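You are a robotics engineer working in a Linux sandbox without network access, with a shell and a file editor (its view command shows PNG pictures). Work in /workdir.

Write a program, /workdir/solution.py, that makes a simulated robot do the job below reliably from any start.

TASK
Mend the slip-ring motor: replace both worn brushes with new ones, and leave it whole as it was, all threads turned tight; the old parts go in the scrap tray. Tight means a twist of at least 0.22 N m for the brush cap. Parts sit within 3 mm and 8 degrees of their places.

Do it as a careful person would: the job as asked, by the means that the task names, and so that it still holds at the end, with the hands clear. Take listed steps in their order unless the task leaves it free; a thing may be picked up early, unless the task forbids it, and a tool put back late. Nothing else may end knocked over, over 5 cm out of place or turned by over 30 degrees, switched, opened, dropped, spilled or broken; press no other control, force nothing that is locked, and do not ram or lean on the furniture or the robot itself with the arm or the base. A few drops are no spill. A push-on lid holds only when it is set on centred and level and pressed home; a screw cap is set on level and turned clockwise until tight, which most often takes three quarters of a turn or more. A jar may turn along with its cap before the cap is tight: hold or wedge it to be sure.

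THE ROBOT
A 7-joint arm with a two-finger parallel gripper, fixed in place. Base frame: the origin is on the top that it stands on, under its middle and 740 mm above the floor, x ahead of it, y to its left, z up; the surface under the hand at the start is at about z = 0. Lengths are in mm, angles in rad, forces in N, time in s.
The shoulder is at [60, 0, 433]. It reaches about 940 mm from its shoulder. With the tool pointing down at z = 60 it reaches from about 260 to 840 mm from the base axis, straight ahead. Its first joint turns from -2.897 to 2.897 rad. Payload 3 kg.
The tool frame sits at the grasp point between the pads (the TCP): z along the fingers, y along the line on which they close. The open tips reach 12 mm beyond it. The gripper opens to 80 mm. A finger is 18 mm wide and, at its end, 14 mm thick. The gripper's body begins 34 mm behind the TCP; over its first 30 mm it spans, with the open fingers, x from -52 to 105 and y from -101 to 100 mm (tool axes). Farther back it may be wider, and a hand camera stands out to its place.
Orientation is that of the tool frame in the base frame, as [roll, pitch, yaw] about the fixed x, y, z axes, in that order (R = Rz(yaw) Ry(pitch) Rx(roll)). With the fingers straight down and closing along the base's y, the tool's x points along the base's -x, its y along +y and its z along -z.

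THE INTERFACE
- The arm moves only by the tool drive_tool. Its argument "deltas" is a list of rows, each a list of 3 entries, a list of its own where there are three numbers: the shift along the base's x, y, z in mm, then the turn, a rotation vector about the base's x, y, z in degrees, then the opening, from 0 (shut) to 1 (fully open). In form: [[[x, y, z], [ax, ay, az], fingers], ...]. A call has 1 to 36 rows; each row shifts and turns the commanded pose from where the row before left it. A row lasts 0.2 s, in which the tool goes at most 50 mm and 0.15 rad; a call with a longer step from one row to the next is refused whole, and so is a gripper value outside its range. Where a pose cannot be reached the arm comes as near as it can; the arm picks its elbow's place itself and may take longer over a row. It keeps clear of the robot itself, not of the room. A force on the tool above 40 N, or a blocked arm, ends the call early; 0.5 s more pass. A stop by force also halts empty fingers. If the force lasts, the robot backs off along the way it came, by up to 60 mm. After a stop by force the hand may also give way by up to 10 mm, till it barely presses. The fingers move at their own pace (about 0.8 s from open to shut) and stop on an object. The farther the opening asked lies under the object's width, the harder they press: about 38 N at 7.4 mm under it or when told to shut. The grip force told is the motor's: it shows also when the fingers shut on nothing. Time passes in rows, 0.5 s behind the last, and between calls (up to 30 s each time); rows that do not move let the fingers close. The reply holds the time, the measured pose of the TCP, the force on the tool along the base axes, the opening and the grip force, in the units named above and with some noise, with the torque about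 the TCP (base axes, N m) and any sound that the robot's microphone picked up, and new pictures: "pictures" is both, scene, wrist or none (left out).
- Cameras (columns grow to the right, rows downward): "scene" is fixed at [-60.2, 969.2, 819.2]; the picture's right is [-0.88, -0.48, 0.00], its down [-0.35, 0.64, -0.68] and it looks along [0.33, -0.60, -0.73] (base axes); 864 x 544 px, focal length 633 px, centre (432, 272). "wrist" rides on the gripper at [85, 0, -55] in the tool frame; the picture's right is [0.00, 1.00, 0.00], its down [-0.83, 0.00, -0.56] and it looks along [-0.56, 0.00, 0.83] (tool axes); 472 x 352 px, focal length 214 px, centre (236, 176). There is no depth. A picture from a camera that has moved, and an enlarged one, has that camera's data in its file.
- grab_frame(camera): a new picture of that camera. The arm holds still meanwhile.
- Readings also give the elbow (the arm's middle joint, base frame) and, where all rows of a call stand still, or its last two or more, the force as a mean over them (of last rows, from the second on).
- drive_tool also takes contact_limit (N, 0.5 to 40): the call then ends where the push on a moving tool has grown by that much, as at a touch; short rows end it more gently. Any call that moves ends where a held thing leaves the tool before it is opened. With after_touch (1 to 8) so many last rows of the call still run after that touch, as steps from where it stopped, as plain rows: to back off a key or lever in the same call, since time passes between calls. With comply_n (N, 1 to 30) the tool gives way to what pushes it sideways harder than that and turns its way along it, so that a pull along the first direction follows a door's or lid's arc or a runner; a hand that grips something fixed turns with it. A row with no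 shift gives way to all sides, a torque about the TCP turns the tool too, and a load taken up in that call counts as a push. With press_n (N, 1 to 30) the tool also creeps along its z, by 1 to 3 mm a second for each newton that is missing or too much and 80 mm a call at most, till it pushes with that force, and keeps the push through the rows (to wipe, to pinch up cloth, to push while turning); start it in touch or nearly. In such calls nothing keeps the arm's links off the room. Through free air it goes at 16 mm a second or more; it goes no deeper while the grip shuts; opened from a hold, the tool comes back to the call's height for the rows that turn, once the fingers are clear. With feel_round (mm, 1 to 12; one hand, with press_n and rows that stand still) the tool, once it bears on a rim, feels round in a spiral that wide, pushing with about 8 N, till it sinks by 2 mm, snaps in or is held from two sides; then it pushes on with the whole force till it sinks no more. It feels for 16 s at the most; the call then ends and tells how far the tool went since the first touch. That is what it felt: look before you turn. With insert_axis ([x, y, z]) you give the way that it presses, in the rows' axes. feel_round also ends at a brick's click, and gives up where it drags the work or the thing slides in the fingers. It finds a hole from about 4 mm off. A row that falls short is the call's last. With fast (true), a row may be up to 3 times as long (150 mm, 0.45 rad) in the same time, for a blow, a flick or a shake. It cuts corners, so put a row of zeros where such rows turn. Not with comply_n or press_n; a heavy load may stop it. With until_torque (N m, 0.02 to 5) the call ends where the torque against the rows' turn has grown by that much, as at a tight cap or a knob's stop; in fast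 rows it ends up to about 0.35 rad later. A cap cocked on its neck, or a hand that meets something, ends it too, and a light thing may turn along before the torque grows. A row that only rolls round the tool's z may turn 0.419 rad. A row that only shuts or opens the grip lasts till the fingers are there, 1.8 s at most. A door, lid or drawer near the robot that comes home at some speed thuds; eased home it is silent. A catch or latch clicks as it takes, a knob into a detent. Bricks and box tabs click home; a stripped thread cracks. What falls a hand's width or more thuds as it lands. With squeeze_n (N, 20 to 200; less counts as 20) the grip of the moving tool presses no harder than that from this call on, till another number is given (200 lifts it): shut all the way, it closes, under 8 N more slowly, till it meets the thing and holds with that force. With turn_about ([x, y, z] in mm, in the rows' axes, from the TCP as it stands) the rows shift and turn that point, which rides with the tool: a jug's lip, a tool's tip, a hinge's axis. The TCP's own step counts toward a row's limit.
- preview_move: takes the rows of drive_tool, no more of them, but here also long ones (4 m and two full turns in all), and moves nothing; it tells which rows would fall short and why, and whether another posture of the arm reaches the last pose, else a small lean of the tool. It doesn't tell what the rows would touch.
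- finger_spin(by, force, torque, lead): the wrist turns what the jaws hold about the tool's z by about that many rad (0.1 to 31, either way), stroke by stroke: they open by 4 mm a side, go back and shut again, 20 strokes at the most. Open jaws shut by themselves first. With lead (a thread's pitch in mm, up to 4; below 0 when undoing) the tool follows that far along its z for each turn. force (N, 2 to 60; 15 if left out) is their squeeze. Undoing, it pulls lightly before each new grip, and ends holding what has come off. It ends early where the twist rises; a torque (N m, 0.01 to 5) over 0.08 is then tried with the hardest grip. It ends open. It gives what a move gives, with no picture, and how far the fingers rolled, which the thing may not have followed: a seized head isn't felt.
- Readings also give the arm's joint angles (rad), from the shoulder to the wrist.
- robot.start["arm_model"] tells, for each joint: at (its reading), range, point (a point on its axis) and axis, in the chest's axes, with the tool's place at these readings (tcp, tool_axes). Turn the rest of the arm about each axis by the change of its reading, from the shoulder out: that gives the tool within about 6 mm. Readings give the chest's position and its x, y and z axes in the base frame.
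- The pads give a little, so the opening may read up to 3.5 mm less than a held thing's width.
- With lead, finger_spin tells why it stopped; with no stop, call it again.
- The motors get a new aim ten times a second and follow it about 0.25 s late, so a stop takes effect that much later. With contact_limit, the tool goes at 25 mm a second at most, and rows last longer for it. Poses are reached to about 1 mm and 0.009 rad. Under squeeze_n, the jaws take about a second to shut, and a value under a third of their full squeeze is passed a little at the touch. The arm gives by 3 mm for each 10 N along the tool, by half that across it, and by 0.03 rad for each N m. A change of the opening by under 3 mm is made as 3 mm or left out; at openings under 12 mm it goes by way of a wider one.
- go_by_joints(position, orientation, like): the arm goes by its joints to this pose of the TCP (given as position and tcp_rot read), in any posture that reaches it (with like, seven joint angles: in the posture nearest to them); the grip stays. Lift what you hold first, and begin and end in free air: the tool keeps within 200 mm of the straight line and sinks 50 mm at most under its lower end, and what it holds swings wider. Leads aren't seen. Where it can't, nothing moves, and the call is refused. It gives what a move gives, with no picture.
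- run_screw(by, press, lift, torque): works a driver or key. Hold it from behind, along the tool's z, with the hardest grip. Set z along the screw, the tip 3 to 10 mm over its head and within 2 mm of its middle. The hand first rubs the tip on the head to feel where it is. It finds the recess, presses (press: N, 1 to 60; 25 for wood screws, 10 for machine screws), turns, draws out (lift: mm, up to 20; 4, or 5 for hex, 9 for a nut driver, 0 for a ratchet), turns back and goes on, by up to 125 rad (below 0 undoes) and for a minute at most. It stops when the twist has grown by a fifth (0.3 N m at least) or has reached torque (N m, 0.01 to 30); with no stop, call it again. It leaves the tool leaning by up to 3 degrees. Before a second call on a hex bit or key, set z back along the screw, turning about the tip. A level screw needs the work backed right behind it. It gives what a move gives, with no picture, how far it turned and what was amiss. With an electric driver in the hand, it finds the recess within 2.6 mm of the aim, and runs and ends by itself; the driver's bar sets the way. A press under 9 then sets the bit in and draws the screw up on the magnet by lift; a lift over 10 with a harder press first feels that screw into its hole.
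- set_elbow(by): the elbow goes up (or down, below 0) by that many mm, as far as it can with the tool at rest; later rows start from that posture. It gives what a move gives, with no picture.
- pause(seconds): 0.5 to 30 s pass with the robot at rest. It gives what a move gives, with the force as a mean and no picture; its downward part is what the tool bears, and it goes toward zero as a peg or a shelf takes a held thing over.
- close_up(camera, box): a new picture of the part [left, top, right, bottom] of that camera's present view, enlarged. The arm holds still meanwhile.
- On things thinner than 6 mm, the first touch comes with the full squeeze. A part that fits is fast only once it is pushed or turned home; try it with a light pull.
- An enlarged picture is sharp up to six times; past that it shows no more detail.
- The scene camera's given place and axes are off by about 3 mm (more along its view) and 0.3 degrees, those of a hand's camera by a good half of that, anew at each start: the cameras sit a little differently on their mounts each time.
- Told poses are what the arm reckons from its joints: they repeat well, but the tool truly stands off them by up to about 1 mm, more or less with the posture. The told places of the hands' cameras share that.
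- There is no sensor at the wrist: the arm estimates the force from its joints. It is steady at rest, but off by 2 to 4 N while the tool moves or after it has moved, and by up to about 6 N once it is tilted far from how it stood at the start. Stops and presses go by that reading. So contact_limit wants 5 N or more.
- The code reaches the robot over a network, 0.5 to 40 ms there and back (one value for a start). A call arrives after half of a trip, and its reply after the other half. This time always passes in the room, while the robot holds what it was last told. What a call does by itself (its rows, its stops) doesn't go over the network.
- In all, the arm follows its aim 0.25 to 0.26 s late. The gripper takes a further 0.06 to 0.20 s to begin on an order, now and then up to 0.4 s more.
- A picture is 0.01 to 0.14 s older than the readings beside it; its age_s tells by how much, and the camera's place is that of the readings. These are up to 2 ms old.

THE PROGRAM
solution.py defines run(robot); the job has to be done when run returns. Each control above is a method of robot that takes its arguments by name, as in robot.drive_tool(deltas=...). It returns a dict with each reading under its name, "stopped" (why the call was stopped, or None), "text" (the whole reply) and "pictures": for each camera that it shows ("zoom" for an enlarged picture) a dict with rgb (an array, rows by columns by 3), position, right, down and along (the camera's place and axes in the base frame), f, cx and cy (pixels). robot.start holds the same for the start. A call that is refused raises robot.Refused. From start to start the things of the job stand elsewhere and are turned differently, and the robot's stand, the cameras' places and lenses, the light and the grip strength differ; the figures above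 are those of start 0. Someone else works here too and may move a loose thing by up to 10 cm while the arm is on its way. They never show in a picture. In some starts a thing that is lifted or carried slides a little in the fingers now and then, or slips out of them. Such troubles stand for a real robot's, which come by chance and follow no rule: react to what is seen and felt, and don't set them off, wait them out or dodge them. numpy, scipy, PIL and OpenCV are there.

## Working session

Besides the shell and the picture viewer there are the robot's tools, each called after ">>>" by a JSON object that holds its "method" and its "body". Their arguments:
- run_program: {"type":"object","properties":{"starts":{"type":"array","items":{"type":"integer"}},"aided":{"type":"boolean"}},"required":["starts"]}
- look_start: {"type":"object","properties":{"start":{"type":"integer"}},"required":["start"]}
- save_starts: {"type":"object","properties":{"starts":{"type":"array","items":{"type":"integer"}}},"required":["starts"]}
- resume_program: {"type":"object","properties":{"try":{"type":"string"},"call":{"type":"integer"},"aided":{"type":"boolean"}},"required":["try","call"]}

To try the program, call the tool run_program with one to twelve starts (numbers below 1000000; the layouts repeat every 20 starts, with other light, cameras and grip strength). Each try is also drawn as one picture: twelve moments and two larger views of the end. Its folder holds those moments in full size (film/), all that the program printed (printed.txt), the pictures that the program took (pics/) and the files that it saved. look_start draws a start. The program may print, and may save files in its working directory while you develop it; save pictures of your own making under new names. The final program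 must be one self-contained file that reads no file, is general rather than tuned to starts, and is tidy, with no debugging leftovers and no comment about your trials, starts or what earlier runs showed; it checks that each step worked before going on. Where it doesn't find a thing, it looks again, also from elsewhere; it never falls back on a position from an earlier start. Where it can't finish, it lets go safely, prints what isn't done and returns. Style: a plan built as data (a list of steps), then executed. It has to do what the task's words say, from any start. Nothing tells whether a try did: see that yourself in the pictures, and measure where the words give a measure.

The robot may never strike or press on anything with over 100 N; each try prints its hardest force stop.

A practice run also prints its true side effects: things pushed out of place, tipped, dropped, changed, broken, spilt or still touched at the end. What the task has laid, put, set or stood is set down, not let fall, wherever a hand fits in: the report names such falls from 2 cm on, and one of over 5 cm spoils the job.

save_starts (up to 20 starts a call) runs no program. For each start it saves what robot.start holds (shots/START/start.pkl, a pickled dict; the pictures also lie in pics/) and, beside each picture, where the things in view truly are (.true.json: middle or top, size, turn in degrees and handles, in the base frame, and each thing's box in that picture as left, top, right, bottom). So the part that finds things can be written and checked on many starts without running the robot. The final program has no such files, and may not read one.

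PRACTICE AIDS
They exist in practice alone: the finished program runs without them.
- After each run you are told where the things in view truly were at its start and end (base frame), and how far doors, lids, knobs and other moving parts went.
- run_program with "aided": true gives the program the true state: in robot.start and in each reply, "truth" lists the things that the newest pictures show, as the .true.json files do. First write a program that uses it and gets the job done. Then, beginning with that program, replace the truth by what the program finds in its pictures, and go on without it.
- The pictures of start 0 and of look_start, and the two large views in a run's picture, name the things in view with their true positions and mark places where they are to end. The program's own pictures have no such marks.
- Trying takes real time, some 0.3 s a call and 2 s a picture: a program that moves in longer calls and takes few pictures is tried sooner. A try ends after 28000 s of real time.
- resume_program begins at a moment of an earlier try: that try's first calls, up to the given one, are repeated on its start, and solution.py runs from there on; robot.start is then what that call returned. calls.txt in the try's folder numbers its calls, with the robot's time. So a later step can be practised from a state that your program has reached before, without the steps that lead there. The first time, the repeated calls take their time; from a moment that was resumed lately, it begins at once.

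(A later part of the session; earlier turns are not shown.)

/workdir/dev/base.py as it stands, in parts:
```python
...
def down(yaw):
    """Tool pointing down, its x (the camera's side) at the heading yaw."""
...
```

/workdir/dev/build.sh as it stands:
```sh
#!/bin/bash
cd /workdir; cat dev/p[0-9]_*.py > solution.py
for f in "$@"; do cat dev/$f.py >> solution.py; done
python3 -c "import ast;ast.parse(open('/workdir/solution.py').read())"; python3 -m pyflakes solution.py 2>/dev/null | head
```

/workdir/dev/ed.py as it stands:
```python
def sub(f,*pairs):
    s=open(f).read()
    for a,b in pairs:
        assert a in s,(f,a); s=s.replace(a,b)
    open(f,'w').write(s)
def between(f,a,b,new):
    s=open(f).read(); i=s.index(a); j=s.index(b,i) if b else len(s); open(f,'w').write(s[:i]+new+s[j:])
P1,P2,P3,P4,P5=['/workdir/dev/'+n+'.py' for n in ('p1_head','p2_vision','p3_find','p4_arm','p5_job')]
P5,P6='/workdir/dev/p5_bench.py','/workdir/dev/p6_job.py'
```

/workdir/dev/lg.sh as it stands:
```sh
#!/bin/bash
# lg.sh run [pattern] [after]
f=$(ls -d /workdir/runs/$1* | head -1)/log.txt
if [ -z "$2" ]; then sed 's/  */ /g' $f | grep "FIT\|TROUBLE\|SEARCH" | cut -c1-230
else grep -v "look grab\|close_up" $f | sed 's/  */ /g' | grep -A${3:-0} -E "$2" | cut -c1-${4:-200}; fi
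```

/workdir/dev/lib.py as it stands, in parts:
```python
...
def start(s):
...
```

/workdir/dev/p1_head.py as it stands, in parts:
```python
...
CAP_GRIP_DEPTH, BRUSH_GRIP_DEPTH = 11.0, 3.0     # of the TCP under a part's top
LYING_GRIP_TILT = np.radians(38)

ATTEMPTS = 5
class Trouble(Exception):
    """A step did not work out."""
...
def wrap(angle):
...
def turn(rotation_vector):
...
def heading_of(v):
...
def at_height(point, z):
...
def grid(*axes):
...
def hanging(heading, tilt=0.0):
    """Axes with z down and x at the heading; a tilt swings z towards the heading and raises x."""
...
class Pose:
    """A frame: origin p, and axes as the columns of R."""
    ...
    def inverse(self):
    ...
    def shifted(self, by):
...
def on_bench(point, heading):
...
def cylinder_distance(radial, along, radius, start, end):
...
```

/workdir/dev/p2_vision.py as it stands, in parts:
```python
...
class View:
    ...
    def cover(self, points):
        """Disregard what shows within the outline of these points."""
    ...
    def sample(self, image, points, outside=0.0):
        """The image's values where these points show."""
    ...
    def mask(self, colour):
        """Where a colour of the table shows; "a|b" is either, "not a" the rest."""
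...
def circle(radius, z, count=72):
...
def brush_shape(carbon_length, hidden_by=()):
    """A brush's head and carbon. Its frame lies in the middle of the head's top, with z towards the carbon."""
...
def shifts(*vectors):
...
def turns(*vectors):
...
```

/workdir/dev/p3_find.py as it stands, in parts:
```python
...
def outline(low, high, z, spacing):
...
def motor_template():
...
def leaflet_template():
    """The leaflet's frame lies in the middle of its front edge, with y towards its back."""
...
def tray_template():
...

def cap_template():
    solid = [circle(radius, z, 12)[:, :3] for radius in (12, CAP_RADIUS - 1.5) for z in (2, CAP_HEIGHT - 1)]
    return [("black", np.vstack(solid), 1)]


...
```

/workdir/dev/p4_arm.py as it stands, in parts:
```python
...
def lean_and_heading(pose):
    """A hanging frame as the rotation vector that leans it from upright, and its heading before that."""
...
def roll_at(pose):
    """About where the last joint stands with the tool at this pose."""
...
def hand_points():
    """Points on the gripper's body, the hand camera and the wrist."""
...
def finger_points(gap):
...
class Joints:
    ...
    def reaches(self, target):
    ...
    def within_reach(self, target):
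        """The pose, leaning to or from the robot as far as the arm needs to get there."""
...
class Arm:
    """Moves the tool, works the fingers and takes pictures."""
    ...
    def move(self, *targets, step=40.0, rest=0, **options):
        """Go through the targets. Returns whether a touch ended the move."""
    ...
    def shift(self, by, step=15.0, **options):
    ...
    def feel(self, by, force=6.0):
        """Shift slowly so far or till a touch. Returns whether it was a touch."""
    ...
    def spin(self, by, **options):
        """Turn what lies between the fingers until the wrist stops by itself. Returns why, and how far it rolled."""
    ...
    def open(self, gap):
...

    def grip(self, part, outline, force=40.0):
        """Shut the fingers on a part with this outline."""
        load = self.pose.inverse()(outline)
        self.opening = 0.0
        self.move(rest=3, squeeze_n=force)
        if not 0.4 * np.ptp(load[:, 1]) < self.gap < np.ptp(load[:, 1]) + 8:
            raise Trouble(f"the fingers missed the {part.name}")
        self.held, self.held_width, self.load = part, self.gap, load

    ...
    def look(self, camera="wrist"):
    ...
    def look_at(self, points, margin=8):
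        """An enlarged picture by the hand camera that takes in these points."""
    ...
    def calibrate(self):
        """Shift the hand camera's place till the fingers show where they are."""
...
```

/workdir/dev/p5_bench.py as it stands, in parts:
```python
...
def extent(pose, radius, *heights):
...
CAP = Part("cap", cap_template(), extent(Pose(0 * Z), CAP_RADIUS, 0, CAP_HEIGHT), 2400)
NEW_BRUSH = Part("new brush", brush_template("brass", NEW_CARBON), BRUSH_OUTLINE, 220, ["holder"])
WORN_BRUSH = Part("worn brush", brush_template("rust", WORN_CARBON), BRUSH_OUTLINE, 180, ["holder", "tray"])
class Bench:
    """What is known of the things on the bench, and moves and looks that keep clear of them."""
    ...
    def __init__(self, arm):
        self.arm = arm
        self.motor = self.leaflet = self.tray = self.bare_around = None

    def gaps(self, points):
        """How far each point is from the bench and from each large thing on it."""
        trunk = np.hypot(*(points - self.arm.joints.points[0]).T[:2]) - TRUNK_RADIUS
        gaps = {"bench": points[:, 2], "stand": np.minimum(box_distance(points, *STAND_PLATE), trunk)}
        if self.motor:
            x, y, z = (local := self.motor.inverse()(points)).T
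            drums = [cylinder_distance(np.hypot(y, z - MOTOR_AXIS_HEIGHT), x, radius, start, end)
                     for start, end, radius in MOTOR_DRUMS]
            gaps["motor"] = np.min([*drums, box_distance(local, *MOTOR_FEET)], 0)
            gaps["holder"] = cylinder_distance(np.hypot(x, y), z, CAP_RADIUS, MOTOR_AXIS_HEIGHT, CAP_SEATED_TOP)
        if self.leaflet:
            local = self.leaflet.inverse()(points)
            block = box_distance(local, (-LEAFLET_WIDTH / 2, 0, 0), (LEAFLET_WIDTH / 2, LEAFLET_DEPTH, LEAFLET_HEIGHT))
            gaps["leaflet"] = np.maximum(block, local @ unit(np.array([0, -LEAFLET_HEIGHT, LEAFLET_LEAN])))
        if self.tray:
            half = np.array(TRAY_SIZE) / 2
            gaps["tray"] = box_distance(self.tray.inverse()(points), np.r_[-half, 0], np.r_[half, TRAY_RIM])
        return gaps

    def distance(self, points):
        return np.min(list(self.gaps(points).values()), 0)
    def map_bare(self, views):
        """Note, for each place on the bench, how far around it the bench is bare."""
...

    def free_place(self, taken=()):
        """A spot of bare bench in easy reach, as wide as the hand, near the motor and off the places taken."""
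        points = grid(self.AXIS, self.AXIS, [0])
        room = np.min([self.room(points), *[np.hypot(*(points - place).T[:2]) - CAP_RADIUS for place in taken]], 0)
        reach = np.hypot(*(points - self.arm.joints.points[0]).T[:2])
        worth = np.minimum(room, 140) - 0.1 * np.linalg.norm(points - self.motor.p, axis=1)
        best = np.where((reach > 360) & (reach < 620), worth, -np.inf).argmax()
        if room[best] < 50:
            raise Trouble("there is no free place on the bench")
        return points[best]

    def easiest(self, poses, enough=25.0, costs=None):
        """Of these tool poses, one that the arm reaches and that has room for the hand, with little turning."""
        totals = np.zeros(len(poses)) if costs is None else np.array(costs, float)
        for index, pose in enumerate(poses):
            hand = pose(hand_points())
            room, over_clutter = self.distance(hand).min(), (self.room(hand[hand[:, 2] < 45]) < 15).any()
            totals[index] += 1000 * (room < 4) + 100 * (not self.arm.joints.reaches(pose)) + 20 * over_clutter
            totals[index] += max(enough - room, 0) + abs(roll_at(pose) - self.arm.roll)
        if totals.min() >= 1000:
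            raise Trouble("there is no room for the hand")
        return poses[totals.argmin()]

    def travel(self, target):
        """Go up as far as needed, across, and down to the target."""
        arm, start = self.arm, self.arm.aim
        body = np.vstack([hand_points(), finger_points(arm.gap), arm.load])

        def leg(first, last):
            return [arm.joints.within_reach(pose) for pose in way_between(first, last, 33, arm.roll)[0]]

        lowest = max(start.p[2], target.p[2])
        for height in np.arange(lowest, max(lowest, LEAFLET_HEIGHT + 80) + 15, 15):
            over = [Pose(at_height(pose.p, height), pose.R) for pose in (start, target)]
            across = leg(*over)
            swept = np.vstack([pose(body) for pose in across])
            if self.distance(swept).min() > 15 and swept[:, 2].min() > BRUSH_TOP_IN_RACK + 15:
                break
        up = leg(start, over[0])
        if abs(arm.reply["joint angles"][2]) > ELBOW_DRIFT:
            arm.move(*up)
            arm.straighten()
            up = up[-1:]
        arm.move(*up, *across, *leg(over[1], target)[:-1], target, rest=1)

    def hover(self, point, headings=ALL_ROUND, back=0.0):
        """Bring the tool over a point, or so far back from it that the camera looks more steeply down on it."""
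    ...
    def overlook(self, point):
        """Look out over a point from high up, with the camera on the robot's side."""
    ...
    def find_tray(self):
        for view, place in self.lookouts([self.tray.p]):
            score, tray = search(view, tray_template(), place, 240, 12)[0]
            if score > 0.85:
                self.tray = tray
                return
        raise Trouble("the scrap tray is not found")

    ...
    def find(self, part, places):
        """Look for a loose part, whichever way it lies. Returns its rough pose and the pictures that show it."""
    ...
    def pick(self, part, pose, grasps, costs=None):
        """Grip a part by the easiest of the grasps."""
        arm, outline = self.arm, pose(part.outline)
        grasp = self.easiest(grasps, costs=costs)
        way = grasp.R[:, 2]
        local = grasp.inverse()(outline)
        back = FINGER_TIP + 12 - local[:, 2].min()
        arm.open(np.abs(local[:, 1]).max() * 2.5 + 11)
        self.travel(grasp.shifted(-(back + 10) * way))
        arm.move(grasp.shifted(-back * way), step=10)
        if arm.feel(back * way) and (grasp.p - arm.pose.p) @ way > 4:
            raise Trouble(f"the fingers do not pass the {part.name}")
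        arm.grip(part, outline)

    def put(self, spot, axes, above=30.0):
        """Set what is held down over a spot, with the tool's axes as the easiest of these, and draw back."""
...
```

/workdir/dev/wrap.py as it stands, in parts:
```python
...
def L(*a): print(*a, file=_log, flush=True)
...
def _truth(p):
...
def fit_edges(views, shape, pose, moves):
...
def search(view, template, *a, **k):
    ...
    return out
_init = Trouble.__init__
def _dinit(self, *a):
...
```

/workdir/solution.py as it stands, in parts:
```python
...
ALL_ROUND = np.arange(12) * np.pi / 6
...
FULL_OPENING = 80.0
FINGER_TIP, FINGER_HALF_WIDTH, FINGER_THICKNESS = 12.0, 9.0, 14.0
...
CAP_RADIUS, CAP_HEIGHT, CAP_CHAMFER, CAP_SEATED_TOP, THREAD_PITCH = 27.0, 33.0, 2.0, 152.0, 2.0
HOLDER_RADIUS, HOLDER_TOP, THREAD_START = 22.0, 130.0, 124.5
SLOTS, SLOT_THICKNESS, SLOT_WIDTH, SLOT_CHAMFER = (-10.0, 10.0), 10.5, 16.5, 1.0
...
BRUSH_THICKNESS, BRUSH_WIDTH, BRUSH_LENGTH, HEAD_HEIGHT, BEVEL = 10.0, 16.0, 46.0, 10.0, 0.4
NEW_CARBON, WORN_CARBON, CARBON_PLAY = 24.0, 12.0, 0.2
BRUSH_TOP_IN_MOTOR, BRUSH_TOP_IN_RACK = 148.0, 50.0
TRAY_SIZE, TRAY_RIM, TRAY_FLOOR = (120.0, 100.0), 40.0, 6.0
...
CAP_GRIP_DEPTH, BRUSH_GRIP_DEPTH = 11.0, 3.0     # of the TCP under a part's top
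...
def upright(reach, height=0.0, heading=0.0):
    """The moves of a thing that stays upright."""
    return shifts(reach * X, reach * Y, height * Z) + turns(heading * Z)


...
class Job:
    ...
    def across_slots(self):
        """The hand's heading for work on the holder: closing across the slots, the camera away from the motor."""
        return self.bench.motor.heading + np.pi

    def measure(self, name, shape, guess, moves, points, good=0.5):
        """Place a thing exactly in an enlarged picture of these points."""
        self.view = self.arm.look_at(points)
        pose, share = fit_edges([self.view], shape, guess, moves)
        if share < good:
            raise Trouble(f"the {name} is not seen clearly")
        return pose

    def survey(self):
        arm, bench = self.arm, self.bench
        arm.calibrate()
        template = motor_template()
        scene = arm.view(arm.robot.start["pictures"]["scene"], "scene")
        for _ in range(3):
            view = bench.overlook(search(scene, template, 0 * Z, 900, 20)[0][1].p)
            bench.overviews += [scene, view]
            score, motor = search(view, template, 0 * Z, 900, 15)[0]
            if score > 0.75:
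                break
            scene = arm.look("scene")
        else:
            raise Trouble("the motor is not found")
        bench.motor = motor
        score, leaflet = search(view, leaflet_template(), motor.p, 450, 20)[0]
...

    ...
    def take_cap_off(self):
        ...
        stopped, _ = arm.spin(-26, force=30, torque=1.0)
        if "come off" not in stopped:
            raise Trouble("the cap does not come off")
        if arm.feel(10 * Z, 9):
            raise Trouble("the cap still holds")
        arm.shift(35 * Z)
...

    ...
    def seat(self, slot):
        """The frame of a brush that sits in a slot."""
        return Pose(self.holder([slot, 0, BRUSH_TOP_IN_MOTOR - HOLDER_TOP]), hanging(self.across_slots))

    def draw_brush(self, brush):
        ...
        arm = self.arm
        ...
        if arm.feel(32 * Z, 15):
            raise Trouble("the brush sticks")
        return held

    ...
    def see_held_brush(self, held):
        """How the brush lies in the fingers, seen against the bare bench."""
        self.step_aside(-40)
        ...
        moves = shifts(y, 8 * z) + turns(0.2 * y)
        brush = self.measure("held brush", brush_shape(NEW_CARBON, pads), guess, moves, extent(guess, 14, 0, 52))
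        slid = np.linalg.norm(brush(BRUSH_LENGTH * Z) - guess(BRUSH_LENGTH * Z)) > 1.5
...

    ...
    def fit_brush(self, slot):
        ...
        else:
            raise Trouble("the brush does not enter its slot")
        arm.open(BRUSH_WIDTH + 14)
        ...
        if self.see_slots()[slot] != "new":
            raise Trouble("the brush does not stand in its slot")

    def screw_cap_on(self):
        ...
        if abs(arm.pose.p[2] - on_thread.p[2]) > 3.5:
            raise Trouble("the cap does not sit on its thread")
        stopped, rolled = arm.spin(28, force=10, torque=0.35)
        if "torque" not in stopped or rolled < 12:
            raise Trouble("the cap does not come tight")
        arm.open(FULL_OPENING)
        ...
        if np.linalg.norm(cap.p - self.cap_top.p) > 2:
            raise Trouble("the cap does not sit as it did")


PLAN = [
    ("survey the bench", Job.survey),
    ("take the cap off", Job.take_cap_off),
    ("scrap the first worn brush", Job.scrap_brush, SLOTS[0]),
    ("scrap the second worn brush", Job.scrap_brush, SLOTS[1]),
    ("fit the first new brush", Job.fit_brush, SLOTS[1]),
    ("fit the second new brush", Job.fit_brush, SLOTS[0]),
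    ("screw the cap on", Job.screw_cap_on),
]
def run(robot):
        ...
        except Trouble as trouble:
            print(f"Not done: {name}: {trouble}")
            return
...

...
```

```bash
cd /workdir; cat > dev/p6_job.py <<'E'


# ---------------------------------------------------------------- the job

def upright(reach, height=0.0, heading=0.0):
    """The moves of a thing that stays upright."""
    return shifts(reach * X, reach * Y, height * Z) + turns(heading * Z)


def low_grasp(point, floor, heading, tilt):
    """The tool over a point, with its fingertips just clear of the floor."""
    axes = hanging(heading, tilt)
    return Pose(at_height(point, floor + 1 - (finger_points(0) @ axes.T)[:, 2].min()), axes)


def righting_tilt(cap, tool):
    """The tool's tilt that brings a cap so held nearest to open end down, and how far from that it then is."""
    x, _, z = cap.R[:, 2] @ tool.R
    tilt = np.clip(-np.arctan2(x, z), BENCH_TILTS[0], BENCH_TILTS[-1])
    return tilt, abs(tilt + np.arctan2(x, z))


class Job:
    """The steps. Each looks first at how things stand, so that it can be taken again after a mishap."""

    def __init__(self, robot):
        self.arm = Arm(robot)
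        self.bench = Bench(self.arm)
        self.holder = self.rack = None
        self.cap_seated = self.cap_expected = None      # the middle of its top
        self.emptied = set()

    @property
    def across_slots(self):
        """The hand's heading for work on the holder: closing across the slots, the camera away from the motor."""
        return self.bench.motor.heading + np.pi

    def measure(self, name, shape, guess, moves, points, good=0.5):
        """Place a thing exactly in an enlarged picture of these points."""
        self.view = self.arm.look_at(points)
        pose, share = fit_edges([self.view], shape, guess, moves)
        if share < good:
            raise Trouble(f"the {name} is not seen clearly")
        return pose

    def survey(self):
        arm, bench = self.arm, self.bench
        arm.calibrate()
        scene = arm.look("scene")
        for _, guess in search(scene, motor_template(), 0 * Z, 900, 20, count=2):
            view = bench.overlook(guess.p)
            score, motor = search(view, motor_template(), 0 * Z, 900, 15)[0]
            if score > 0.75:
                break
        else:
            raise Trouble("the motor is not found")

        def best(template, reach, step):
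            return max((search(each, template, motor.p, reach, step)[0] for each in (view, scene)), key=lambda found: found[0])

        score, leaflet = search(view, leaflet_template(), motor.p, 450, 20)[0]
        if score < 0.7:
            score, leaflet = best(leaflet_template(), 450, 20)
        bench.motor, bench.leaflet, bench.tray = motor, leaflet if score > 0.6 else None, best(tray_template(), 700, 20)[1]
        bench.map_bare([scene, view])
        self.rack = search(view, rack_template(), motor.p, 400, 6)[0][1].p
        self.cap_expected = motor(CAP_SEATED_TOP * Z)

    # The cap.

    def on_motor(self, point):
        return np.hypot(*(point - self.bench.motor.p)[:2]) < 20 and point[2] > HOLDER_TOP

    def see_upright_cap(self, top, reach=10.0):
        """The cap's place, with the middle of its top about there."""
        self.bench.hover(top + 45 * Z, [self.across_slots] if self.on_motor(top) else ALL_ROUND, back=55)
        guess = Pose(top, hanging(0))
        return self.measure("cap", cap_shape, guess, upright(reach, 5), extent(guess, CAP_RADIUS + reach, 0, CAP_HEIGHT))

    def find_cap(self):
        expected, self.cap_expected = self.cap_expected, None
        if expected is not None:
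            with contextlib.suppress(Trouble):
                return self.see_upright_cap(expected)
        cap, views = self.bench.find(CAP, [*self.arm.left[CAP][:1], self.bench.motor.p])
        cap, _ = fit_edges(views, cap_shape, cap, shifts(*(3 * np.eye(3))) + turns(*(0.2 * cap.R.T[:2])))
        ends = [cap, cap @ Pose(CAP_HEIGHT * Z, turn(np.pi * X))]
        cap = ends[0] if cap.R[2, 2] < 0 else ends[1]
        return self.see_upright_cap(cap.p, 4) if cap.R[2, 2] < -0.995 else cap

    def grip_cap(self, cap, headings):
        self.bench.pick(CAP, cap, [Pose(cap(CAP_GRIP_DEPTH * Z), hanging(heading)) for heading in headings])

    def unscrew_cap(self, cap):
        arm = self.arm
        if self.cap_seated is None:
            self.cap_seated, self.bench.motor = cap.p, on_bench(cap.p, self.bench.motor.heading)
        self.grip_cap(cap, [self.across_slots])
        stopped, _ = arm.spin(-26, force=30, torque=1.0)
        if "come off" not in stopped:
            raise Trouble("the cap does not come off")
        if arm.feel(10 * Z, 12):
            raise Trouble("the cap still holds")
        arm.shift(35 * Z)

    def grip_fallen_cap(self, cap):
        """Grip the cap across, so that it can be turned towards open end down. Returns the tilt for that."""
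        axis, middle = cap.R[:, 2], cap(CAP_HEIGHT / 2 * Z)
        headings = ALL_ROUND if abs(axis[2]) > 0.98 else heading_of(axis) + np.array([0, np.pi])
        axes = [hanging(heading, tilt) for heading in headings for tilt in BENCH_TILTS]
        grasps = [Pose(middle - 4 * R[:, 2], R) for R in axes]
        costs = [50 * righting_tilt(cap, grasp)[1] + 20 * (1 + grasp.R[2, 2]) for grasp in grasps]
        self.bench.pick(CAP, cap, grasps, costs)
        tilt, _ = righting_tilt(cap, self.arm.pose)
        self.arm.feel(30 * Z, 15)
        return tilt

    def park_cap(self):
        """Bring the cap to stand on the bare bench, open end down, from wherever it is. Returns its place."""
        bench = self.bench
        for _ in range(6):
            bench.cap = None
            cap, tilt = self.find_cap(), 0.0
            standing = cap.R[2, 2] < -0.995
            if standing and cap.p[2] < CAP_HEIGHT + 5 and bench.room(cap.p) > 45:
                bench.cap = self.cap_expected = at_height(cap.p, CAP_HEIGHT)
                return Pose(bench.cap, cap.R)
            if self.on_motor(cap.p) and cap.R[2, 2] < -0.95:
                self.unscrew_cap(cap)
            else:
                tilt = self.grip_fallen_cap(cap)
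            place = self.free_place()
            bench.put(place, [hanging(heading, tilt) for heading in ALL_ROUND])
            self.cap_expected = at_height(place, CAP_HEIGHT) if standing else None
        raise Trouble("the cap does not come to stand on the bench")

    def screw_cap_on(self):
        arm, bench = self.arm, self.bench
        cap = self.park_cap()
        self.grip_cap(cap, arm.pose.heading + ALL_ROUND)
        bench.cap = self.cap_expected = None
        held = arm.pose.inverse() @ Pose(cap.p, hanging(arm.pose.heading))
        on_thread = Pose(self.holder((THREAD_START + CAP_HEIGHT - HOLDER_TOP) * Z), hanging(self.across_slots)) @ held.inverse()
        arm.shift(30 * Z)
        bench.travel(on_thread.shifted(45 * Z))
        arm.move(on_thread.shifted(28 * Z), step=10)
        arm.feel(-35 * Z)
        if abs(arm.pose.p[2] - on_thread.p[2]) > 3.5:
            raise Trouble("the cap does not sit on its thread")
        stopped, rolled = arm.spin(28, force=10, torque=0.35)
        if "torque" not in stopped or rolled < 12:
            raise Trouble("the cap does not come tight")
        arm.open(FULL_OPENING)
        arm.move(Pose(arm.aim.p, hanging(self.across_slots)))
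        arm.grip(CAP, Pose(self.cap_seated, hanging(0)), force=27)
        arm.move(Pose(arm.aim.p, hanging(self.across_slots - 0.4)), rest=2)
        arm.open(FULL_OPENING)
        arm.shift(50 * Z)
        if np.linalg.norm(self.see_upright_cap(self.cap_seated, 3).p - self.cap_seated) > 2:
            raise Trouble("the cap does not sit as it did")

    # The holder and the brushes.

    def see_slots(self):
        """Place the holder exactly. Returns the part that stands in each slot, or None."""
        bench = self.bench
        guess = bench.motor.shifted(HOLDER_TOP * Z)
        bench.hover(guess.p + 55 * Z, [self.across_slots], back=60)
        moves = upright(3, 2, 0.05 if self.holder else 0.3)
        self.holder = self.measure("holder", holder_shape, guess, moves, extent(guess, CAP_RADIUS, 0, 18), good=0.3)
        bench.motor = on_bench(self.holder.p, self.holder.heading)
        view, content = self.view, {}
        for slot in SLOTS:
            top = self.seat(slot)(grid(np.linspace(-3, 3, 7), np.linspace(-6, 6, 7), [0]))
            level = view.sample(view.level, top)
            worn = view.sample(view.mask("rust"), top).mean() > 0.85 and level.std() < 0.12 * level.mean()
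            content[slot] = NEW_BRUSH if view.sample(view.mask("brass"), top).mean() > 0.7 else WORN_BRUSH if worn else None
        return content

    def seat(self, slot):
        """The frame of a brush that sits in a slot."""
        return Pose(self.holder([slot, 0, BRUSH_TOP_IN_MOTOR - HOLDER_TOP]), hanging(self.across_slots))

    def grip_standing_brush(self, part, brush):
        """Take an upright brush by its head. Returns its frame in tool axes."""
        tilts = np.radians([0, -10, 10])
        grasps = [Pose(brush(BRUSH_GRIP_DEPTH * Z), hanging(brush.heading, tilt)) for tilt in tilts]
        self.bench.pick(part, brush, grasps, 100 * np.abs(tilts))
        return self.arm.pose.inverse() @ brush

    def grip_fallen_brush(self, part, brush):
        """Grip a brush that lies or leans anyhow, across its head or else from end to end."""
        axis, head = brush.R[:, 2], brush(HEAD_HEIGHT / 2 * Z)
        heading = heading_of(axis if abs(axis[2]) < 0.9 else brush.R[:, 0])
        ways = [(head, heading + angle, 10 * abs(np.sin(angle))) for angle in np.radians([0, -20, 20, 180, 160, 200])]
        if abs(axis[2]) < 0.2:
            ways += [(brush(BRUSH_LENGTH / 2 * Z), heading + angle, 8) for angle in np.radians([-90, 90])]
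        grasps, costs = zip(*[(low_grasp(point, max(head[2] - 8, 0), way, tilt), cost + 15 * abs(tilt))
                              for point, way, cost in ways for tilt in BENCH_TILTS])
        self.bench.pick(part, brush, grasps, costs)

    def draw_up(self):
        if self.arm.feel(32 * Z, 15):
            raise Trouble("the brush sticks")

    def step_aside(self, along, height):
        """Carry a brush beside the motor, on the side away from the leaflet."""
        spot = self.bench.motor([along, 135 if height < HOLDER_TOP else 110, height])
        self.bench.travel(self.arm.joints.within_reach(Pose(spot, hanging(self.across_slots))))

    def lay_in_tray(self):
        bench = self.bench
        view = bench.find_tray()
        floor, patch = view.mask("tray"), grid(np.linspace(-24, 24, 13), np.linspace(-26, 26, 13), [TRAY_FLOOR])
        along = max((-22, 22), key=lambda along: view.sample(floor, bench.tray(patch + along * X)).mean())
        spot = bench.tray([along, 0, TRAY_FLOOR])
        poses = [Pose(spot + BRUSH_LENGTH * Z, hanging(bench.tray.heading + angle)) for angle in (0, np.pi)]
        bench.put(spot, [self.arm.joints.within_reach(pose).R for pose in poses], above=50)

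    def scrap_brush(self, slot):
        if self.see_slots()[slot] is not WORN_BRUSH and slot in self.emptied:
            return
        self.emptied.add(slot)
        self.grip_standing_brush(WORN_BRUSH, self.seat(slot))
        self.draw_up()
        self.step_aside(0, 115)
        self.step_aside(220, 115)
        self.lay_in_tray()

    def count_scrap(self):
        bench = self.bench
        bench.find_tray()
        rim = bench.tray(grid([-1, 1], [-1, 1], [0, 1]) * (TRAY_SIZE[0] / 2 - 4, TRAY_SIZE[1] / 2 - 4, TRAY_RIM))
        view = self.arm.look_at(rim)
        view.cover(rim)
        pixel = (view.eye[2] - TRAY_RIM / 2) / view.focal
        counts = []
        for colour in ("rust", "carbon"):
            labels, _ = ndimage.label(ndimage.binary_opening(view.mask(colour) & (view.blind > 0), iterations=round(1.5 / pixel)))
            counts.append(np.sum(np.bincount(labels.ravel())[1:] * pixel ** 2 > 50))
        return max(counts)

    def gather_scrap(self):
        """See that both worn brushes are in the tray, and fetch any that fell on the way."""
        for _ in range(5):
            if self.count_scrap() >= len(SLOTS):
                return
            brush, _ = self.bench.find(WORN_BRUSH, self.arm.left[WORN_BRUSH][::-1])
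            self.grip_fallen_brush(WORN_BRUSH, brush)
            self.draw_up()
            if self.arm.gap < 2 * BRUSH_WIDTH:
                self.lay_in_tray()
            else:
                self.bench.put(self.free_place(), [hanging(heading) for heading in ALL_ROUND])
        raise Trouble("the worn brushes are not both in the tray")

    def see_standing_brush(self, rough, views):
        """The exact place of a new brush, if it stands upright."""
        arm, head = self.arm, rough(HEAD_HEIGHT / 2 * Z)
        if rough.R[2, 2] > -0.8:
            return None
        shape = brush_shape(NEW_CARBON, [((-30, -30, 34), (30, 30, 50))])
        guesses = [Pose(head + HEAD_HEIGHT / 2 * Z, hanging(heading)) for heading in np.arange(4) * np.pi / 4]
        brush, share = max((fit_edges(views, shape, guess, upright(3, 4, 0.45)) for guess in guesses), key=lambda fit: fit[1])
        if share < 0.45:
            return None
        self.bench.hover(brush.p + 35 * Z, brush.heading + np.array([0, np.pi]), back=25)
        if brush.R[:, 0] @ arm.aim.R[:, 0] < 0:
            brush = Pose(brush.p, hanging(brush.heading + np.pi))
        return self.measure("new brush", shape, brush, upright(2, 1.5, 0.1), extent(brush, 16, 0, 34))

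    def right_brush(self, brush):
        """Stand a new brush that lies in the open on top of the cap. From elsewhere, lay it in the open."""
        arm, bench = self.arm, self.bench
        head, heading = brush(HEAD_HEIGHT / 2 * Z), heading_of(brush.R[:, 2])
        grasp = low_grasp(head, 0, heading, LYING_GRIP_TILT)
        if head[2] < 12 and abs(brush.R[2, 2]) < 0.3 and bench.suits(grasp):
            cap = self.park_cap()
            flat = hanging(heading, np.pi / 2)
            bench.pick(NEW_BRUSH, Pose(at_height(head, 7) - HEAD_HEIGHT / 2 * flat[:, 2], flat), [grasp])
            self.draw_up()
            bench.put(cap.p, [hanging(each, LYING_GRIP_TILT - np.pi / 2) for each in ALL_ROUND])
        else:
            self.grip_fallen_brush(NEW_BRUSH, brush)
            self.draw_up()
            place, offset = self.free_place(), lean_and_heading(arm.pose)[1] - heading
            good = [each for each in ALL_ROUND if bench.suits(low_grasp(place, 0, each, LYING_GRIP_TILT), 15)]
            bench.put(place, [hanging(each + offset) for each in good or ALL_ROUND])

    def fetch_new_brush(self):
        """Take a new brush upright by its head. Returns its frame in tool axes."""
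        places = [self.rack, *self.arm.left[NEW_BRUSH]]
        for _ in range(5):
            rough, views = self.bench.find(NEW_BRUSH, places)
            brush = self.see_standing_brush(rough, views)
            if brush:
                held = self.grip_standing_brush(NEW_BRUSH, brush)
                self.draw_up()
                return held
            self.right_brush(rough)
            places.insert(0, self.arm.left[NEW_BRUSH][0])
        raise Trouble("the new brush does not come to stand")

    def see_held_brush(self, held):
        """How the brush lies in the fingers, seen against the bare bench."""
        self.step_aside(-40, BRUSH_TOP_IN_MOTOR + BRUSH_LENGTH + 5)
        tool, pads = self.arm.pose, [((-9, y, -9), (9, y + 5, 12)) for y in (-12.5, 7.5)]
        guess, (_, y, z) = tool @ held, tool.R.T
        moves = shifts(y, 8 * z) + turns(0.2 * y)
        brush = self.measure("held brush", brush_shape(NEW_CARBON, pads), guess, moves, extent(guess, 14, 0, 52))
        slid = np.linalg.norm(brush(BRUSH_LENGTH * Z) - guess(BRUSH_LENGTH * Z)) > 1.5
        return tool.inverse() @ brush if slid else held

    def insert_brush(self, slot, held):
        """Returns whether the brush went in."""
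        arm = self.arm
        depth = BRUSH_LENGTH - BRUSH_TOP_IN_MOTOR + HOLDER_TOP
        self.bench.travel(self.seat(slot).shifted((depth + 25) * Z) @ held.inverse())
        self.holder = self.measure("holder", holder_shape, self.holder, upright(1.5, 0, 0.01),
                                   extent(self.holder, CAP_RADIUS, 0), good=0.3)
        seated = self.seat(slot) @ held.inverse()
        for gap in (14, 6):
            arm.move(seated.shifted((depth + gap) * Z), step=8)
        arm.feel(-(depth + 10) * Z, 9)
        if arm.pose.p[2] - seated.p[2] > depth - 6:
            arm.move(rest=5, press_n=10, feel_round=3)
        return arm.pose.p[2] - seated.p[2] < 10

    def press_home(self, slot):
        """Push a brush down with the fingertips, and so feel that it sits."""
        arm, touching = self.arm, self.seat(slot).shifted(FINGER_TIP * Z)
        arm.open(0)
        self.bench.travel(touching.shifted(28 * Z))
        touched = arm.feel(-34 * Z, 9)
        height = arm.pose.p[2] - touching.p[2]
        arm.shift(30 * Z)
        if not touched or height > 2.5:
            raise Trouble("the brush does not sit in its slot")

    def fit_brush(self, slot):
        arm, content = self.arm, self.see_slots()[slot]
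        if content is WORN_BRUSH:
            self.scrap_brush(slot)
        if content is not NEW_BRUSH:
            held = self.fetch_new_brush()
            self.step_aside(-110, 115)
            for _ in range(3):
                held = self.see_held_brush(held)
                if self.insert_brush(slot, held):
                    break
                arm.feel(20 * Z, 15)
            else:
                raise Trouble("the brush does not enter its slot")
            arm.open(BRUSH_WIDTH + 14)
            arm.shift(30 * Z)
            if self.see_slots()[slot] is not NEW_BRUSH:
                raise Trouble("the brush does not stand in its slot")
        self.press_home(slot)

    # Getting clear.

    def free_place(self):
        """A place for what is held, away from the cap and from where other parts were let go."""
        taken = [places[0] for part, places in self.arm.left.items() if places and part is not self.arm.held]
        return self.bench.free_place(taken)

    def let_go(self):
        """Set down what is held, or leave it where it is fast, and lift the hand clear."""
        arm = self.arm
        arm.aim = arm.pose
        with contextlib.suppress(Trouble, arm.robot.Refused):
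            if arm.held and not arm.feel(35 * Z, 15):
                self.bench.put(self.free_place(), [hanging(heading) for heading in ALL_ROUND])
        with contextlib.suppress(Trouble, arm.robot.Refused):
            arm.open(arm.gap + 14)
            arm.feel(-20 * arm.aim.R[:, 2], 15)
            arm.feel(30 * Z, 15)


# Each step: what it does, how, and how many steps to go back when it fails.
PLAN = [
    ("survey the bench", Job.survey, 0),
    ("take the cap off", Job.park_cap, 0),
    ("scrap the first worn brush", lambda job: job.scrap_brush(SLOTS[0]), 0),
    ("scrap the second worn brush", lambda job: job.scrap_brush(SLOTS[1]), 0),
    ("fit the first new brush", lambda job: job.fit_brush(SLOTS[1]), 0),
    ("fit the second new brush", lambda job: job.fit_brush(SLOTS[0]), 0),
    ("screw the cap on", Job.screw_cap_on, 5),
    ("see both worn brushes in the tray", Job.gather_scrap, 0),
]


def run(robot):
    job, failures, index = Job(robot), collections.Counter(), 0
    while index < len(PLAN):
        name, step, back = PLAN[index]
        try:
            step(job)
            index += 1
        except (Trouble, robot.Refused) as trouble:
            print(f"Trouble with '{name}': {trouble}")
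            job.let_go()
            failures[name] += 1
            if failures[name] == ATTEMPTS:
                print("Not done:", "; ".join(name for name, _, _ in PLAN[index:]))
                return
            index -= back
    print("Done.")
E
python3 - <<'E'
exec(open('/workdir/dev/ed.py').read())
sub(P1,('LYING_GRIP_TILT = np.radians(38)\n','LYING_GRIP_TILT, BENCH_TILTS = np.radians(38), np.radians([-24, -12, 0, 15, 30, 42, 50])\n'))
sub(P3,('def cap_template():','''def rack_template():
    head = grid([-3.5, 0, 3.5], [-6.5, 0, 6.5], BRUSH_TOP_IN_RACK - np.array([1, 8]))
    return [("brass", head, 1), ("not brass", circle(22, BRUSH_TOP_IN_RACK, 12)[:, :3], 0.7)]


def cap_template():'''))
sub(P4,('''    def grip(self, part, outline, force=40.0):
        """Shut the fingers on a part with this outline."""
        load = self.pose.inverse()(outline)
''','''    def grip(self, part, pose, force=40.0):
        """Shut the fingers on a part that lies at this pose."""
        load = (self.pose.inverse() @ pose)(part.outline)
'''))
sub(P5,('self.motor = self.leaflet = self.tray = self.bare_around = None','self.motor = self.leaflet = self.tray = self.cap = self.bare_around = None'),
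('''        return gaps

''','''        if self.cap is not None:
            gaps["cap"] = cylinder_distance(np.hypot(*(points - self.cap).T[:2]), points[:, 2], CAP_RADIUS, 0, CAP_HEIGHT)
        return gaps

'''),
('''                self.tray = tray
                return
''','''                self.tray = tray
                return view
'''),
('''        arm, outline = self.arm, pose(part.outline)
        grasp = self.easiest(grasps, costs=costs)
        way = grasp.R[:, 2]
        local = grasp.inverse()(outline)
''','''        arm, grasp = self.arm, self.easiest(grasps, costs=costs)
        way, local = grasp.R[:, 2], (grasp.inverse() @ pose)(part.outline)
'''),('arm.grip(part, outline)','arm.grip(part, pose)'),
('''    def free_place(self, taken=()):''','''    def free_place(self, taken):'''))
between(P5,'    def easiest','    def travel','''    def check(self, pose):
        """For the tool at a pose: the room around the hand, whether it is low over clutter, and whether it is in reach."""
        hand = pose(hand_points())
        return self.distance(hand).min(), (self.room(hand[hand[:, 2] < 45]) < 15).any(), self.arm.joints.reaches(pose)

    def suits(self, pose, enough=10.0):
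        room, over_clutter, in_reach = self.check(pose)
        return room > enough and in_reach and not over_clutter

    def easiest(self, poses, enough=25.0, costs=None):
        """Of these tool poses, one that the arm reaches and that has room for the hand, with little turning."""
        totals = np.zeros(len(poses)) if costs is None else np.array(costs, float)
        for index, pose in enumerate(poses):
            room, over_clutter, in_reach = self.check(pose)
            totals[index] += 1000 * (room < 4) + 200 * (not in_reach) + 20 * over_clutter
            totals[index] += max(enough - room, 0) + abs(roll_at(pose) - self.arm.roll)
        if totals.min() >= 1000:
            raise Trouble("there is no room for the hand")
        return poses[totals.argmin()]

''')
sub('/workdir/dev/wrap.py',("_init = Trouble.__init__","""_match = match
def match(views, template, middles):
    t0 = _time.process_time(); s, F = _match(views, template, middles); c = F((16.5 if template[0][0] == 'black' else 23) * Z)
    _pk.dump(dict(views=[v.n for v in views], colour=template[0][0], middles=middles, fit=(F.p, F.R), s=s), open(f"m{views[-1].n}.pkl", 'wb'))
    L(f"   MATCH {template[0][0]} v{[v.n for v in views]} s{s:.2f} centre{c} axis{F.R[:, 2]}", _truth(c), f"{_time.process_time()-t0:.1f}s")
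    return s, F
_init = Trouble.__init__"""))
E
sed -i 's/"FIT\\|TROUBLE\\|SEARCH"/"FIT\\|TROUBLE\\|SEARCH\\|MATCH\\|CHAOS"/' dev/lg.sh
cat > dev/x2.py <<'E'


# ================================================================ drop experiment: pictures of fallen parts
def _drop(job, rng, where):
    arm, bench = job.arm, job.bench
    bench.travel(arm.joints.within_reach(Pose(bench.motor(where), hanging(job.across_slots))))
    part = arm.held
    arm.open(arm.gap + 10); arm.robot.pause(seconds=2)
    L('CHAOS dropped', part.name, where)
    try: bench.find(part, arm.left[part][:1])
    except Trouble: pass
def _run(robot):
    job = Job(robot); arm, bench = job.arm, job.bench
    rng = np.random.default_rng(int(abs(robot.start['position'][0]) * 10))
    job.survey(); job.unscrew_cap(job.find_cap())
    _drop(job, rng, (rng.uniform(-50, 30), rng.uniform(35, 70), 195))
    for slot in SLOTS:
        job.see_slots(); job.grip_standing_brush(WORN_BRUSH, job.seat(slot)); job.draw_up()
        _drop(job, rng, (rng.uniform(-20, 20), rng.uniform(20, 70), 199) if slot < 0 else (rng.uniform(100, 220), 135, 115))
    for k in range(2):
        try:
            job.fetch_new_brush()
        except Trouble: break
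        _drop(job, rng, (rng.uniform(-190, -130), rng.uniform(0, 30), 115) if k else (rng.uniform(-60, 0), rng.uniform(20, 110), 199))
E
dev/build.sh wrap x2; python3 -c "
exec(open('/workdir/dev/lib.py').read())"
```

```text
(no output)
```

>>> {"method": "run_program", "body": {"starts": [1,3,5,9,12,13,16,18,19,7], "aided": true}}

```text
start 1: the program ran to its end; ended at 240 s after 109 calls; force stops 0; side effects: brush worn2 was dropped, not set down; picture: runs/023_start1/film.png
truly, at the start (base frame, mm): new brush middle [370.0, 282.0, 27.0], turned -90.0 degrees; new brush middle [370.0, 238.0, 27.0], turned -90.0 degrees; brush cap middle [360.0, 430.0, 135.0], turned -90.0 degrees; scrap tray top [330.0, 760.0, 6.0], turned -90.0 degrees
truly, at the end (base frame, mm): new brush middle [349.0, 250.0, 16.0], turned -91.0 degrees; new brush middle [218.0, 374.0, 8.0], turned 21.0 degrees; brush cap middle [-15.0, 459.0, 17.0], turned -114.0 degrees; worn brush middle [201.0, 543.0, 8.0], turned -90.0 degrees; worn brush middle [301.0, 438.0, 5.0], turned -91.0 degrees; scrap tray top [330.0, 760.0, 6.0], turned -90.0 degrees; leaflet middle [620.0, 412.0, 133.0], turned -108.0 degrees
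124s open ['heard: thud']

start 3: the program ran to its end; ended at 259 s after 121 calls; force stops 0; side effects: brush worn2 was dropped, not set down; picture: runs/023_start3/film.png
truly, at the start (base frame, mm): new brush middle [370.0, 182.0, 27.0], turned -90.0 degrees; new brush middle [370.0, 138.0, 27.0], turned -90.0 degrees; brush cap middle [360.0, 330.0, 135.0], turned -90.0 degrees; scrap tray top [330.0, 660.0, 6.0], turned -90.0 degrees
truly, at the end (base frame, mm): new brush middle [276.0, 302.0, 8.0], turned -132.0 degrees; new brush middle [291.0, 176.0, 8.0], turned -90.0 degrees; worn brush middle [196.0, 437.0, 8.0], turned -90.0 degrees; worn brush middle [238.0, 349.0, 8.0], turned -88.0 degrees; scrap tray top [330.0, 660.0, 6.0], turned -90.0 degrees; leaflet middle [596.0, 318.0, 133.0], turned -85.0 degrees
117s #34 find: the cap is not found
206s open ['heard: thud']

start 5: the program ran to its end; ended at 254 s after 116 calls; force stops 0; side effects: brush worn2 was dropped, not set down; picture: runs/023_start5/film.png
truly, at the start (base frame, mm): new brush middle [370.0, 132.0, 27.0], turned -90.0 degrees; new brush middle [370.0, 88.0, 27.0], turned -90.0 degrees; brush cap middle [360.0, 280.0, 135.0], turned -90.0 degrees; scrap tray top [330.0, 610.0, 6.0], turned -90.0 degrees; leaflet middle [614.0, 256.0, 133.0], turned -84.0 degrees
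truly, at the end (base frame, mm): new brush middle [307.0, 129.0, 8.0], turned -85.0 degrees; new brush middle [226.0, 236.0, 5.0], turned 15.0 degrees; brush cap middle [297.0, 269.0, 17.0], turned -90.0 degrees; worn brush middle [225.0, 485.0, 23.0], turned -90.0 degrees; worn brush middle [203.0, 369.0, 5.0], turned -60.0 degrees; scrap tray top [330.0, 610.0, 6.0], turned -90.0 degrees; leaflet middle [614.0, 256.0, 133.0], turned -84.0 degrees
89s open ['heard: thud']
122s open ['heard: thud']
196s open ['heard: thud']

start 9: the program ran to its end; ended at 240 s after 109 calls; force stops 0; side effects: brush worn2 was dropped, not set down; brush worn1 was dropped, not set down; picture: runs/023_start9/film.png
truly, at the start (base frame, mm): new brush middle [426.0, -98.0, 27.0], turned -135.0 degrees; new brush middle [395.0, -129.0, 27.0], turned -135.0 degrees; brush cap middle [523.0, 14.0, 135.0], turned -135.0 degrees; scrap tray top [735.0, 269.0, 6.0], turned -135.0 degrees
truly, at the end (base frame, mm): new brush middle [387.0, -95.0, 23.0], turned -135.0 degrees; new brush middle [404.0, 100.0, 5.0], turned 83.0 degrees; brush cap middle [456.0, 1.0, 17.0], turned -112.0 degrees; worn brush middle [493.0, 216.0, 5.0], turned -37.0 degrees; worn brush middle [416.0, 174.0, 5.0], turned -109.0 degrees; leaflet middle [732.0, -136.0, 133.0], turned -121.0 degrees
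89s open ['heard: thud']
118s open ['heard: thud']

start 12: the program ran to its end; ended at 333 s after 135 calls; force stops 0; side effects: brush worn2 was dropped, not set down; picture: runs/023_start12/film.png
truly, at the start (base frame, mm): new brush middle [320.0, 132.0, 27.0], turned -90.0 degrees; new brush middle [320.0, 88.0, 27.0], turned -90.0 degrees; brush cap middle [310.0, 280.0, 135.0], turned -90.0 degrees; scrap tray top [280.0, 610.0, 6.0], turned -90.0 degrees; leaflet middle [515.0, 372.0, 133.0], turned -100.0 degrees
truly, at the end (base frame, mm): new brush middle [348.0, 191.0, 5.0], turned 147.0 degrees; new brush middle [129.0, 163.0, 5.0], turned 19.0 degrees; brush cap middle [211.0, -23.0, 17.0], turned 158.0 degrees; worn brush middle [175.0, 467.0, 23.0], turned -90.0 degrees; worn brush middle [227.0, 290.0, 8.0], turned -106.0 degrees; scrap tray top [280.0, 610.0, 6.0], turned -90.0 degrees; leaflet middle [515.0, 372.0, 133.0], turned -100.0 degrees
148s #36 find/look_from_two_sides/hover/easiest: there is no room for the hand
177s open ['heard: thud']
256s open ['heard: thud']

start 13: the program ran to its end; ended at 276 s after 119 calls; force stops 0; side effects: brush worn2 was dropped, not set down; picture: runs/023_start13/film.png
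truly, at the start (base frame, mm): new brush middle [699.0, -176.0, 27.0], turned -45.0 degrees; new brush middle [730.0, -207.0, 27.0], turned -45.0 degrees; brush cap middle [587.0, -78.0, 135.0], turned -45.0 degrees; scrap tray top [332.0, 134.0, 6.0], turned -45.0 degrees
truly, at the end (base frame, mm): new brush middle [622.0, -214.0, 8.0], turned 137.0 degrees; new brush middle [511.0, -149.0, 8.0], turned 137.0 degrees; brush cap middle [568.0, -183.0, 17.0], turned -163.0 degrees; worn brush middle [394.0, -76.0, 23.0], turned -45.0 degrees; worn brush middle [551.0, -107.0, 24.0], turned -45.0 degrees; leaflet middle [806.0, 21.0, 133.0], turned -29.0 degrees
99s open ['heard: thud, thud']
133s open ['heard: thud']
212s open ['heard: thud']

start 16: the program ran to its end; ended at 260 s after 117 calls; force stops 0; side effects: brush worn2 was dropped, not set down; picture: runs/023_start16/film.png
truly, at the start (base frame, mm): new brush middle [182.0, -270.0, 27.0], turned 180.0 degrees; new brush middle [138.0, -270.0, 27.0], turned 180.0 degrees; brush cap middle [330.0, -260.0, 135.0], turned 180.0 degrees; scrap tray top [660.0, -230.0, 6.0], turned 180.0 degrees; leaflet middle [228.0, -453.0, 133.0], turned 176.0 degrees
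truly, at the end (base frame, mm): new brush middle [217.0, -298.0, 5.0], turned -115.0 degrees; new brush middle [325.0, -165.0, 5.0], turned -93.0 degrees; brush cap middle [318.0, 76.0, 27.0], turned 179.0 degrees; worn brush middle [467.0, -158.0, 5.0], turned 54.0 degrees; worn brush middle [327.0, 21.0, 8.0], turned 180.0 degrees; scrap tray top [660.0, -230.0, 6.0], turned 180.0 degrees; leaflet middle [228.0, -453.0, 133.0], turned 176.0 degrees
89s open ['heard: thud']
208s open ['heard: thud']

start 18: the program ran to its end; ended at 275 s after 119 calls; force stops 0; side effects: brush worn2 was dropped, not set down; picture: runs/023_start18/film.png
truly, at the start (base frame, mm): new brush middle [82.0, -320.0, 27.0], turned 180.0 degrees; new brush middle [38.0, -320.0, 27.0], turned 180.0 degrees; brush cap middle [230.0, -310.0, 135.0], turned 180.0 degrees; scrap tray top [560.0, -280.0, 6.0], turned 180.0 degrees; leaflet middle [292.0, -543.0, 133.0], turned -179.0 degrees
truly, at the end (base frame, mm): new brush middle [74.0, -294.0, 23.0], turned -180.0 degrees; new brush middle [185.0, -206.0, 5.0], turned 95.0 degrees; brush cap middle [154.0, -150.0, 17.0], turned 85.0 degrees; worn brush middle [417.0, -206.0, 5.0], turned -112.0 degrees; worn brush middle [220.0, -228.0, 8.0], turned 178.0 degrees; scrap tray top [560.0, -280.0, 6.0], turned 180.0 degrees; leaflet middle [292.0, -543.0, 133.0], turned -179.0 degrees
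110s open ['heard: thud']
124s #30 find/look_from_two_sides/hover/travel: the arm does not reach its aim
147s open ['heard: thud']
220s open ['heard: thud']

start 19: the program ran to its end; ended at 269 s after 122 calls; force stops 1, the hardest at 101 N; side effects: brush worn2 was dropped, not set down; picture: runs/023_start19/film.png
truly, at the start (base frame, mm): new brush middle [182.0, -270.0, 27.0], turned 180.0 degrees; new brush middle [138.0, -270.0, 27.0], turned 180.0 degrees; brush cap middle [330.0, -260.0, 135.0], turned 180.0 degrees; scrap tray top [660.0, -230.0, 6.0], turned 180.0 degrees; leaflet middle [443.0, -498.0, 133.0], turned -162.0 degrees
truly, at the end (base frame, mm): new brush middle [166.0, -209.0, 8.0], turned -173.0 degrees; new brush middle [244.0, -157.0, 5.0], turned 39.0 degrees; brush cap middle [423.0, 142.0, 17.0], turned -135.0 degrees; worn brush middle [499.0, -87.0, 8.0], turned -177.0 degrees; worn brush middle [344.0, -201.0, 23.0], turned -179.0 degrees; scrap tray top [660.0, -230.0, 6.0], turned 180.0 degrees; leaflet middle [443.0, -498.0, 133.0], turned -162.0 degrees
90s open ['heard: thud']
128s open ['heard: thud']
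150s #53 find/look_from_two_sides/hover/travel: stopped in row 22: the force on the tool passed its limit at 101 N (th
217s open ['heard: thud']

start 7: the program ran to its end; ended at 246 s after 112 calls; force stops 0; side effects: brush worn1 was dropped, not set down; brush worn2 was dropped, not set down; picture: runs/023_start7/film.png
truly, at the start (base frame, mm): new brush middle [270.0, 282.0, 27.0], turned -90.0 degrees; new brush middle [270.0, 238.0, 27.0], turned -90.0 degrees; brush cap middle [260.0, 430.0, 135.0], turned -90.0 degrees; scrap tray top [230.0, 760.0, 6.0], turned -90.0 degrees; leaflet middle [528.0, 444.0, 133.0], turned -84.0 degrees
truly, at the end (base frame, mm): new brush middle [249.0, 299.0, 16.0], turned -64.0 degrees; new brush middle [128.0, 356.0, 5.0], turned -176.0 degrees; brush cap middle [66.0, 415.0, 17.0], turned -91.0 degrees; worn brush middle [146.0, 561.0, 8.0], turned -90.0 degrees; worn brush middle [185.0, 427.0, 5.0], turned -119.0 degrees; scrap tray top [230.0, 760.0, 6.0], turned -90.0 degrees; leaflet middle [528.0, 444.0, 133.0], turned -84.0 degrees
90s open ['heard: thud']
193s open ['heard: thud']
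```

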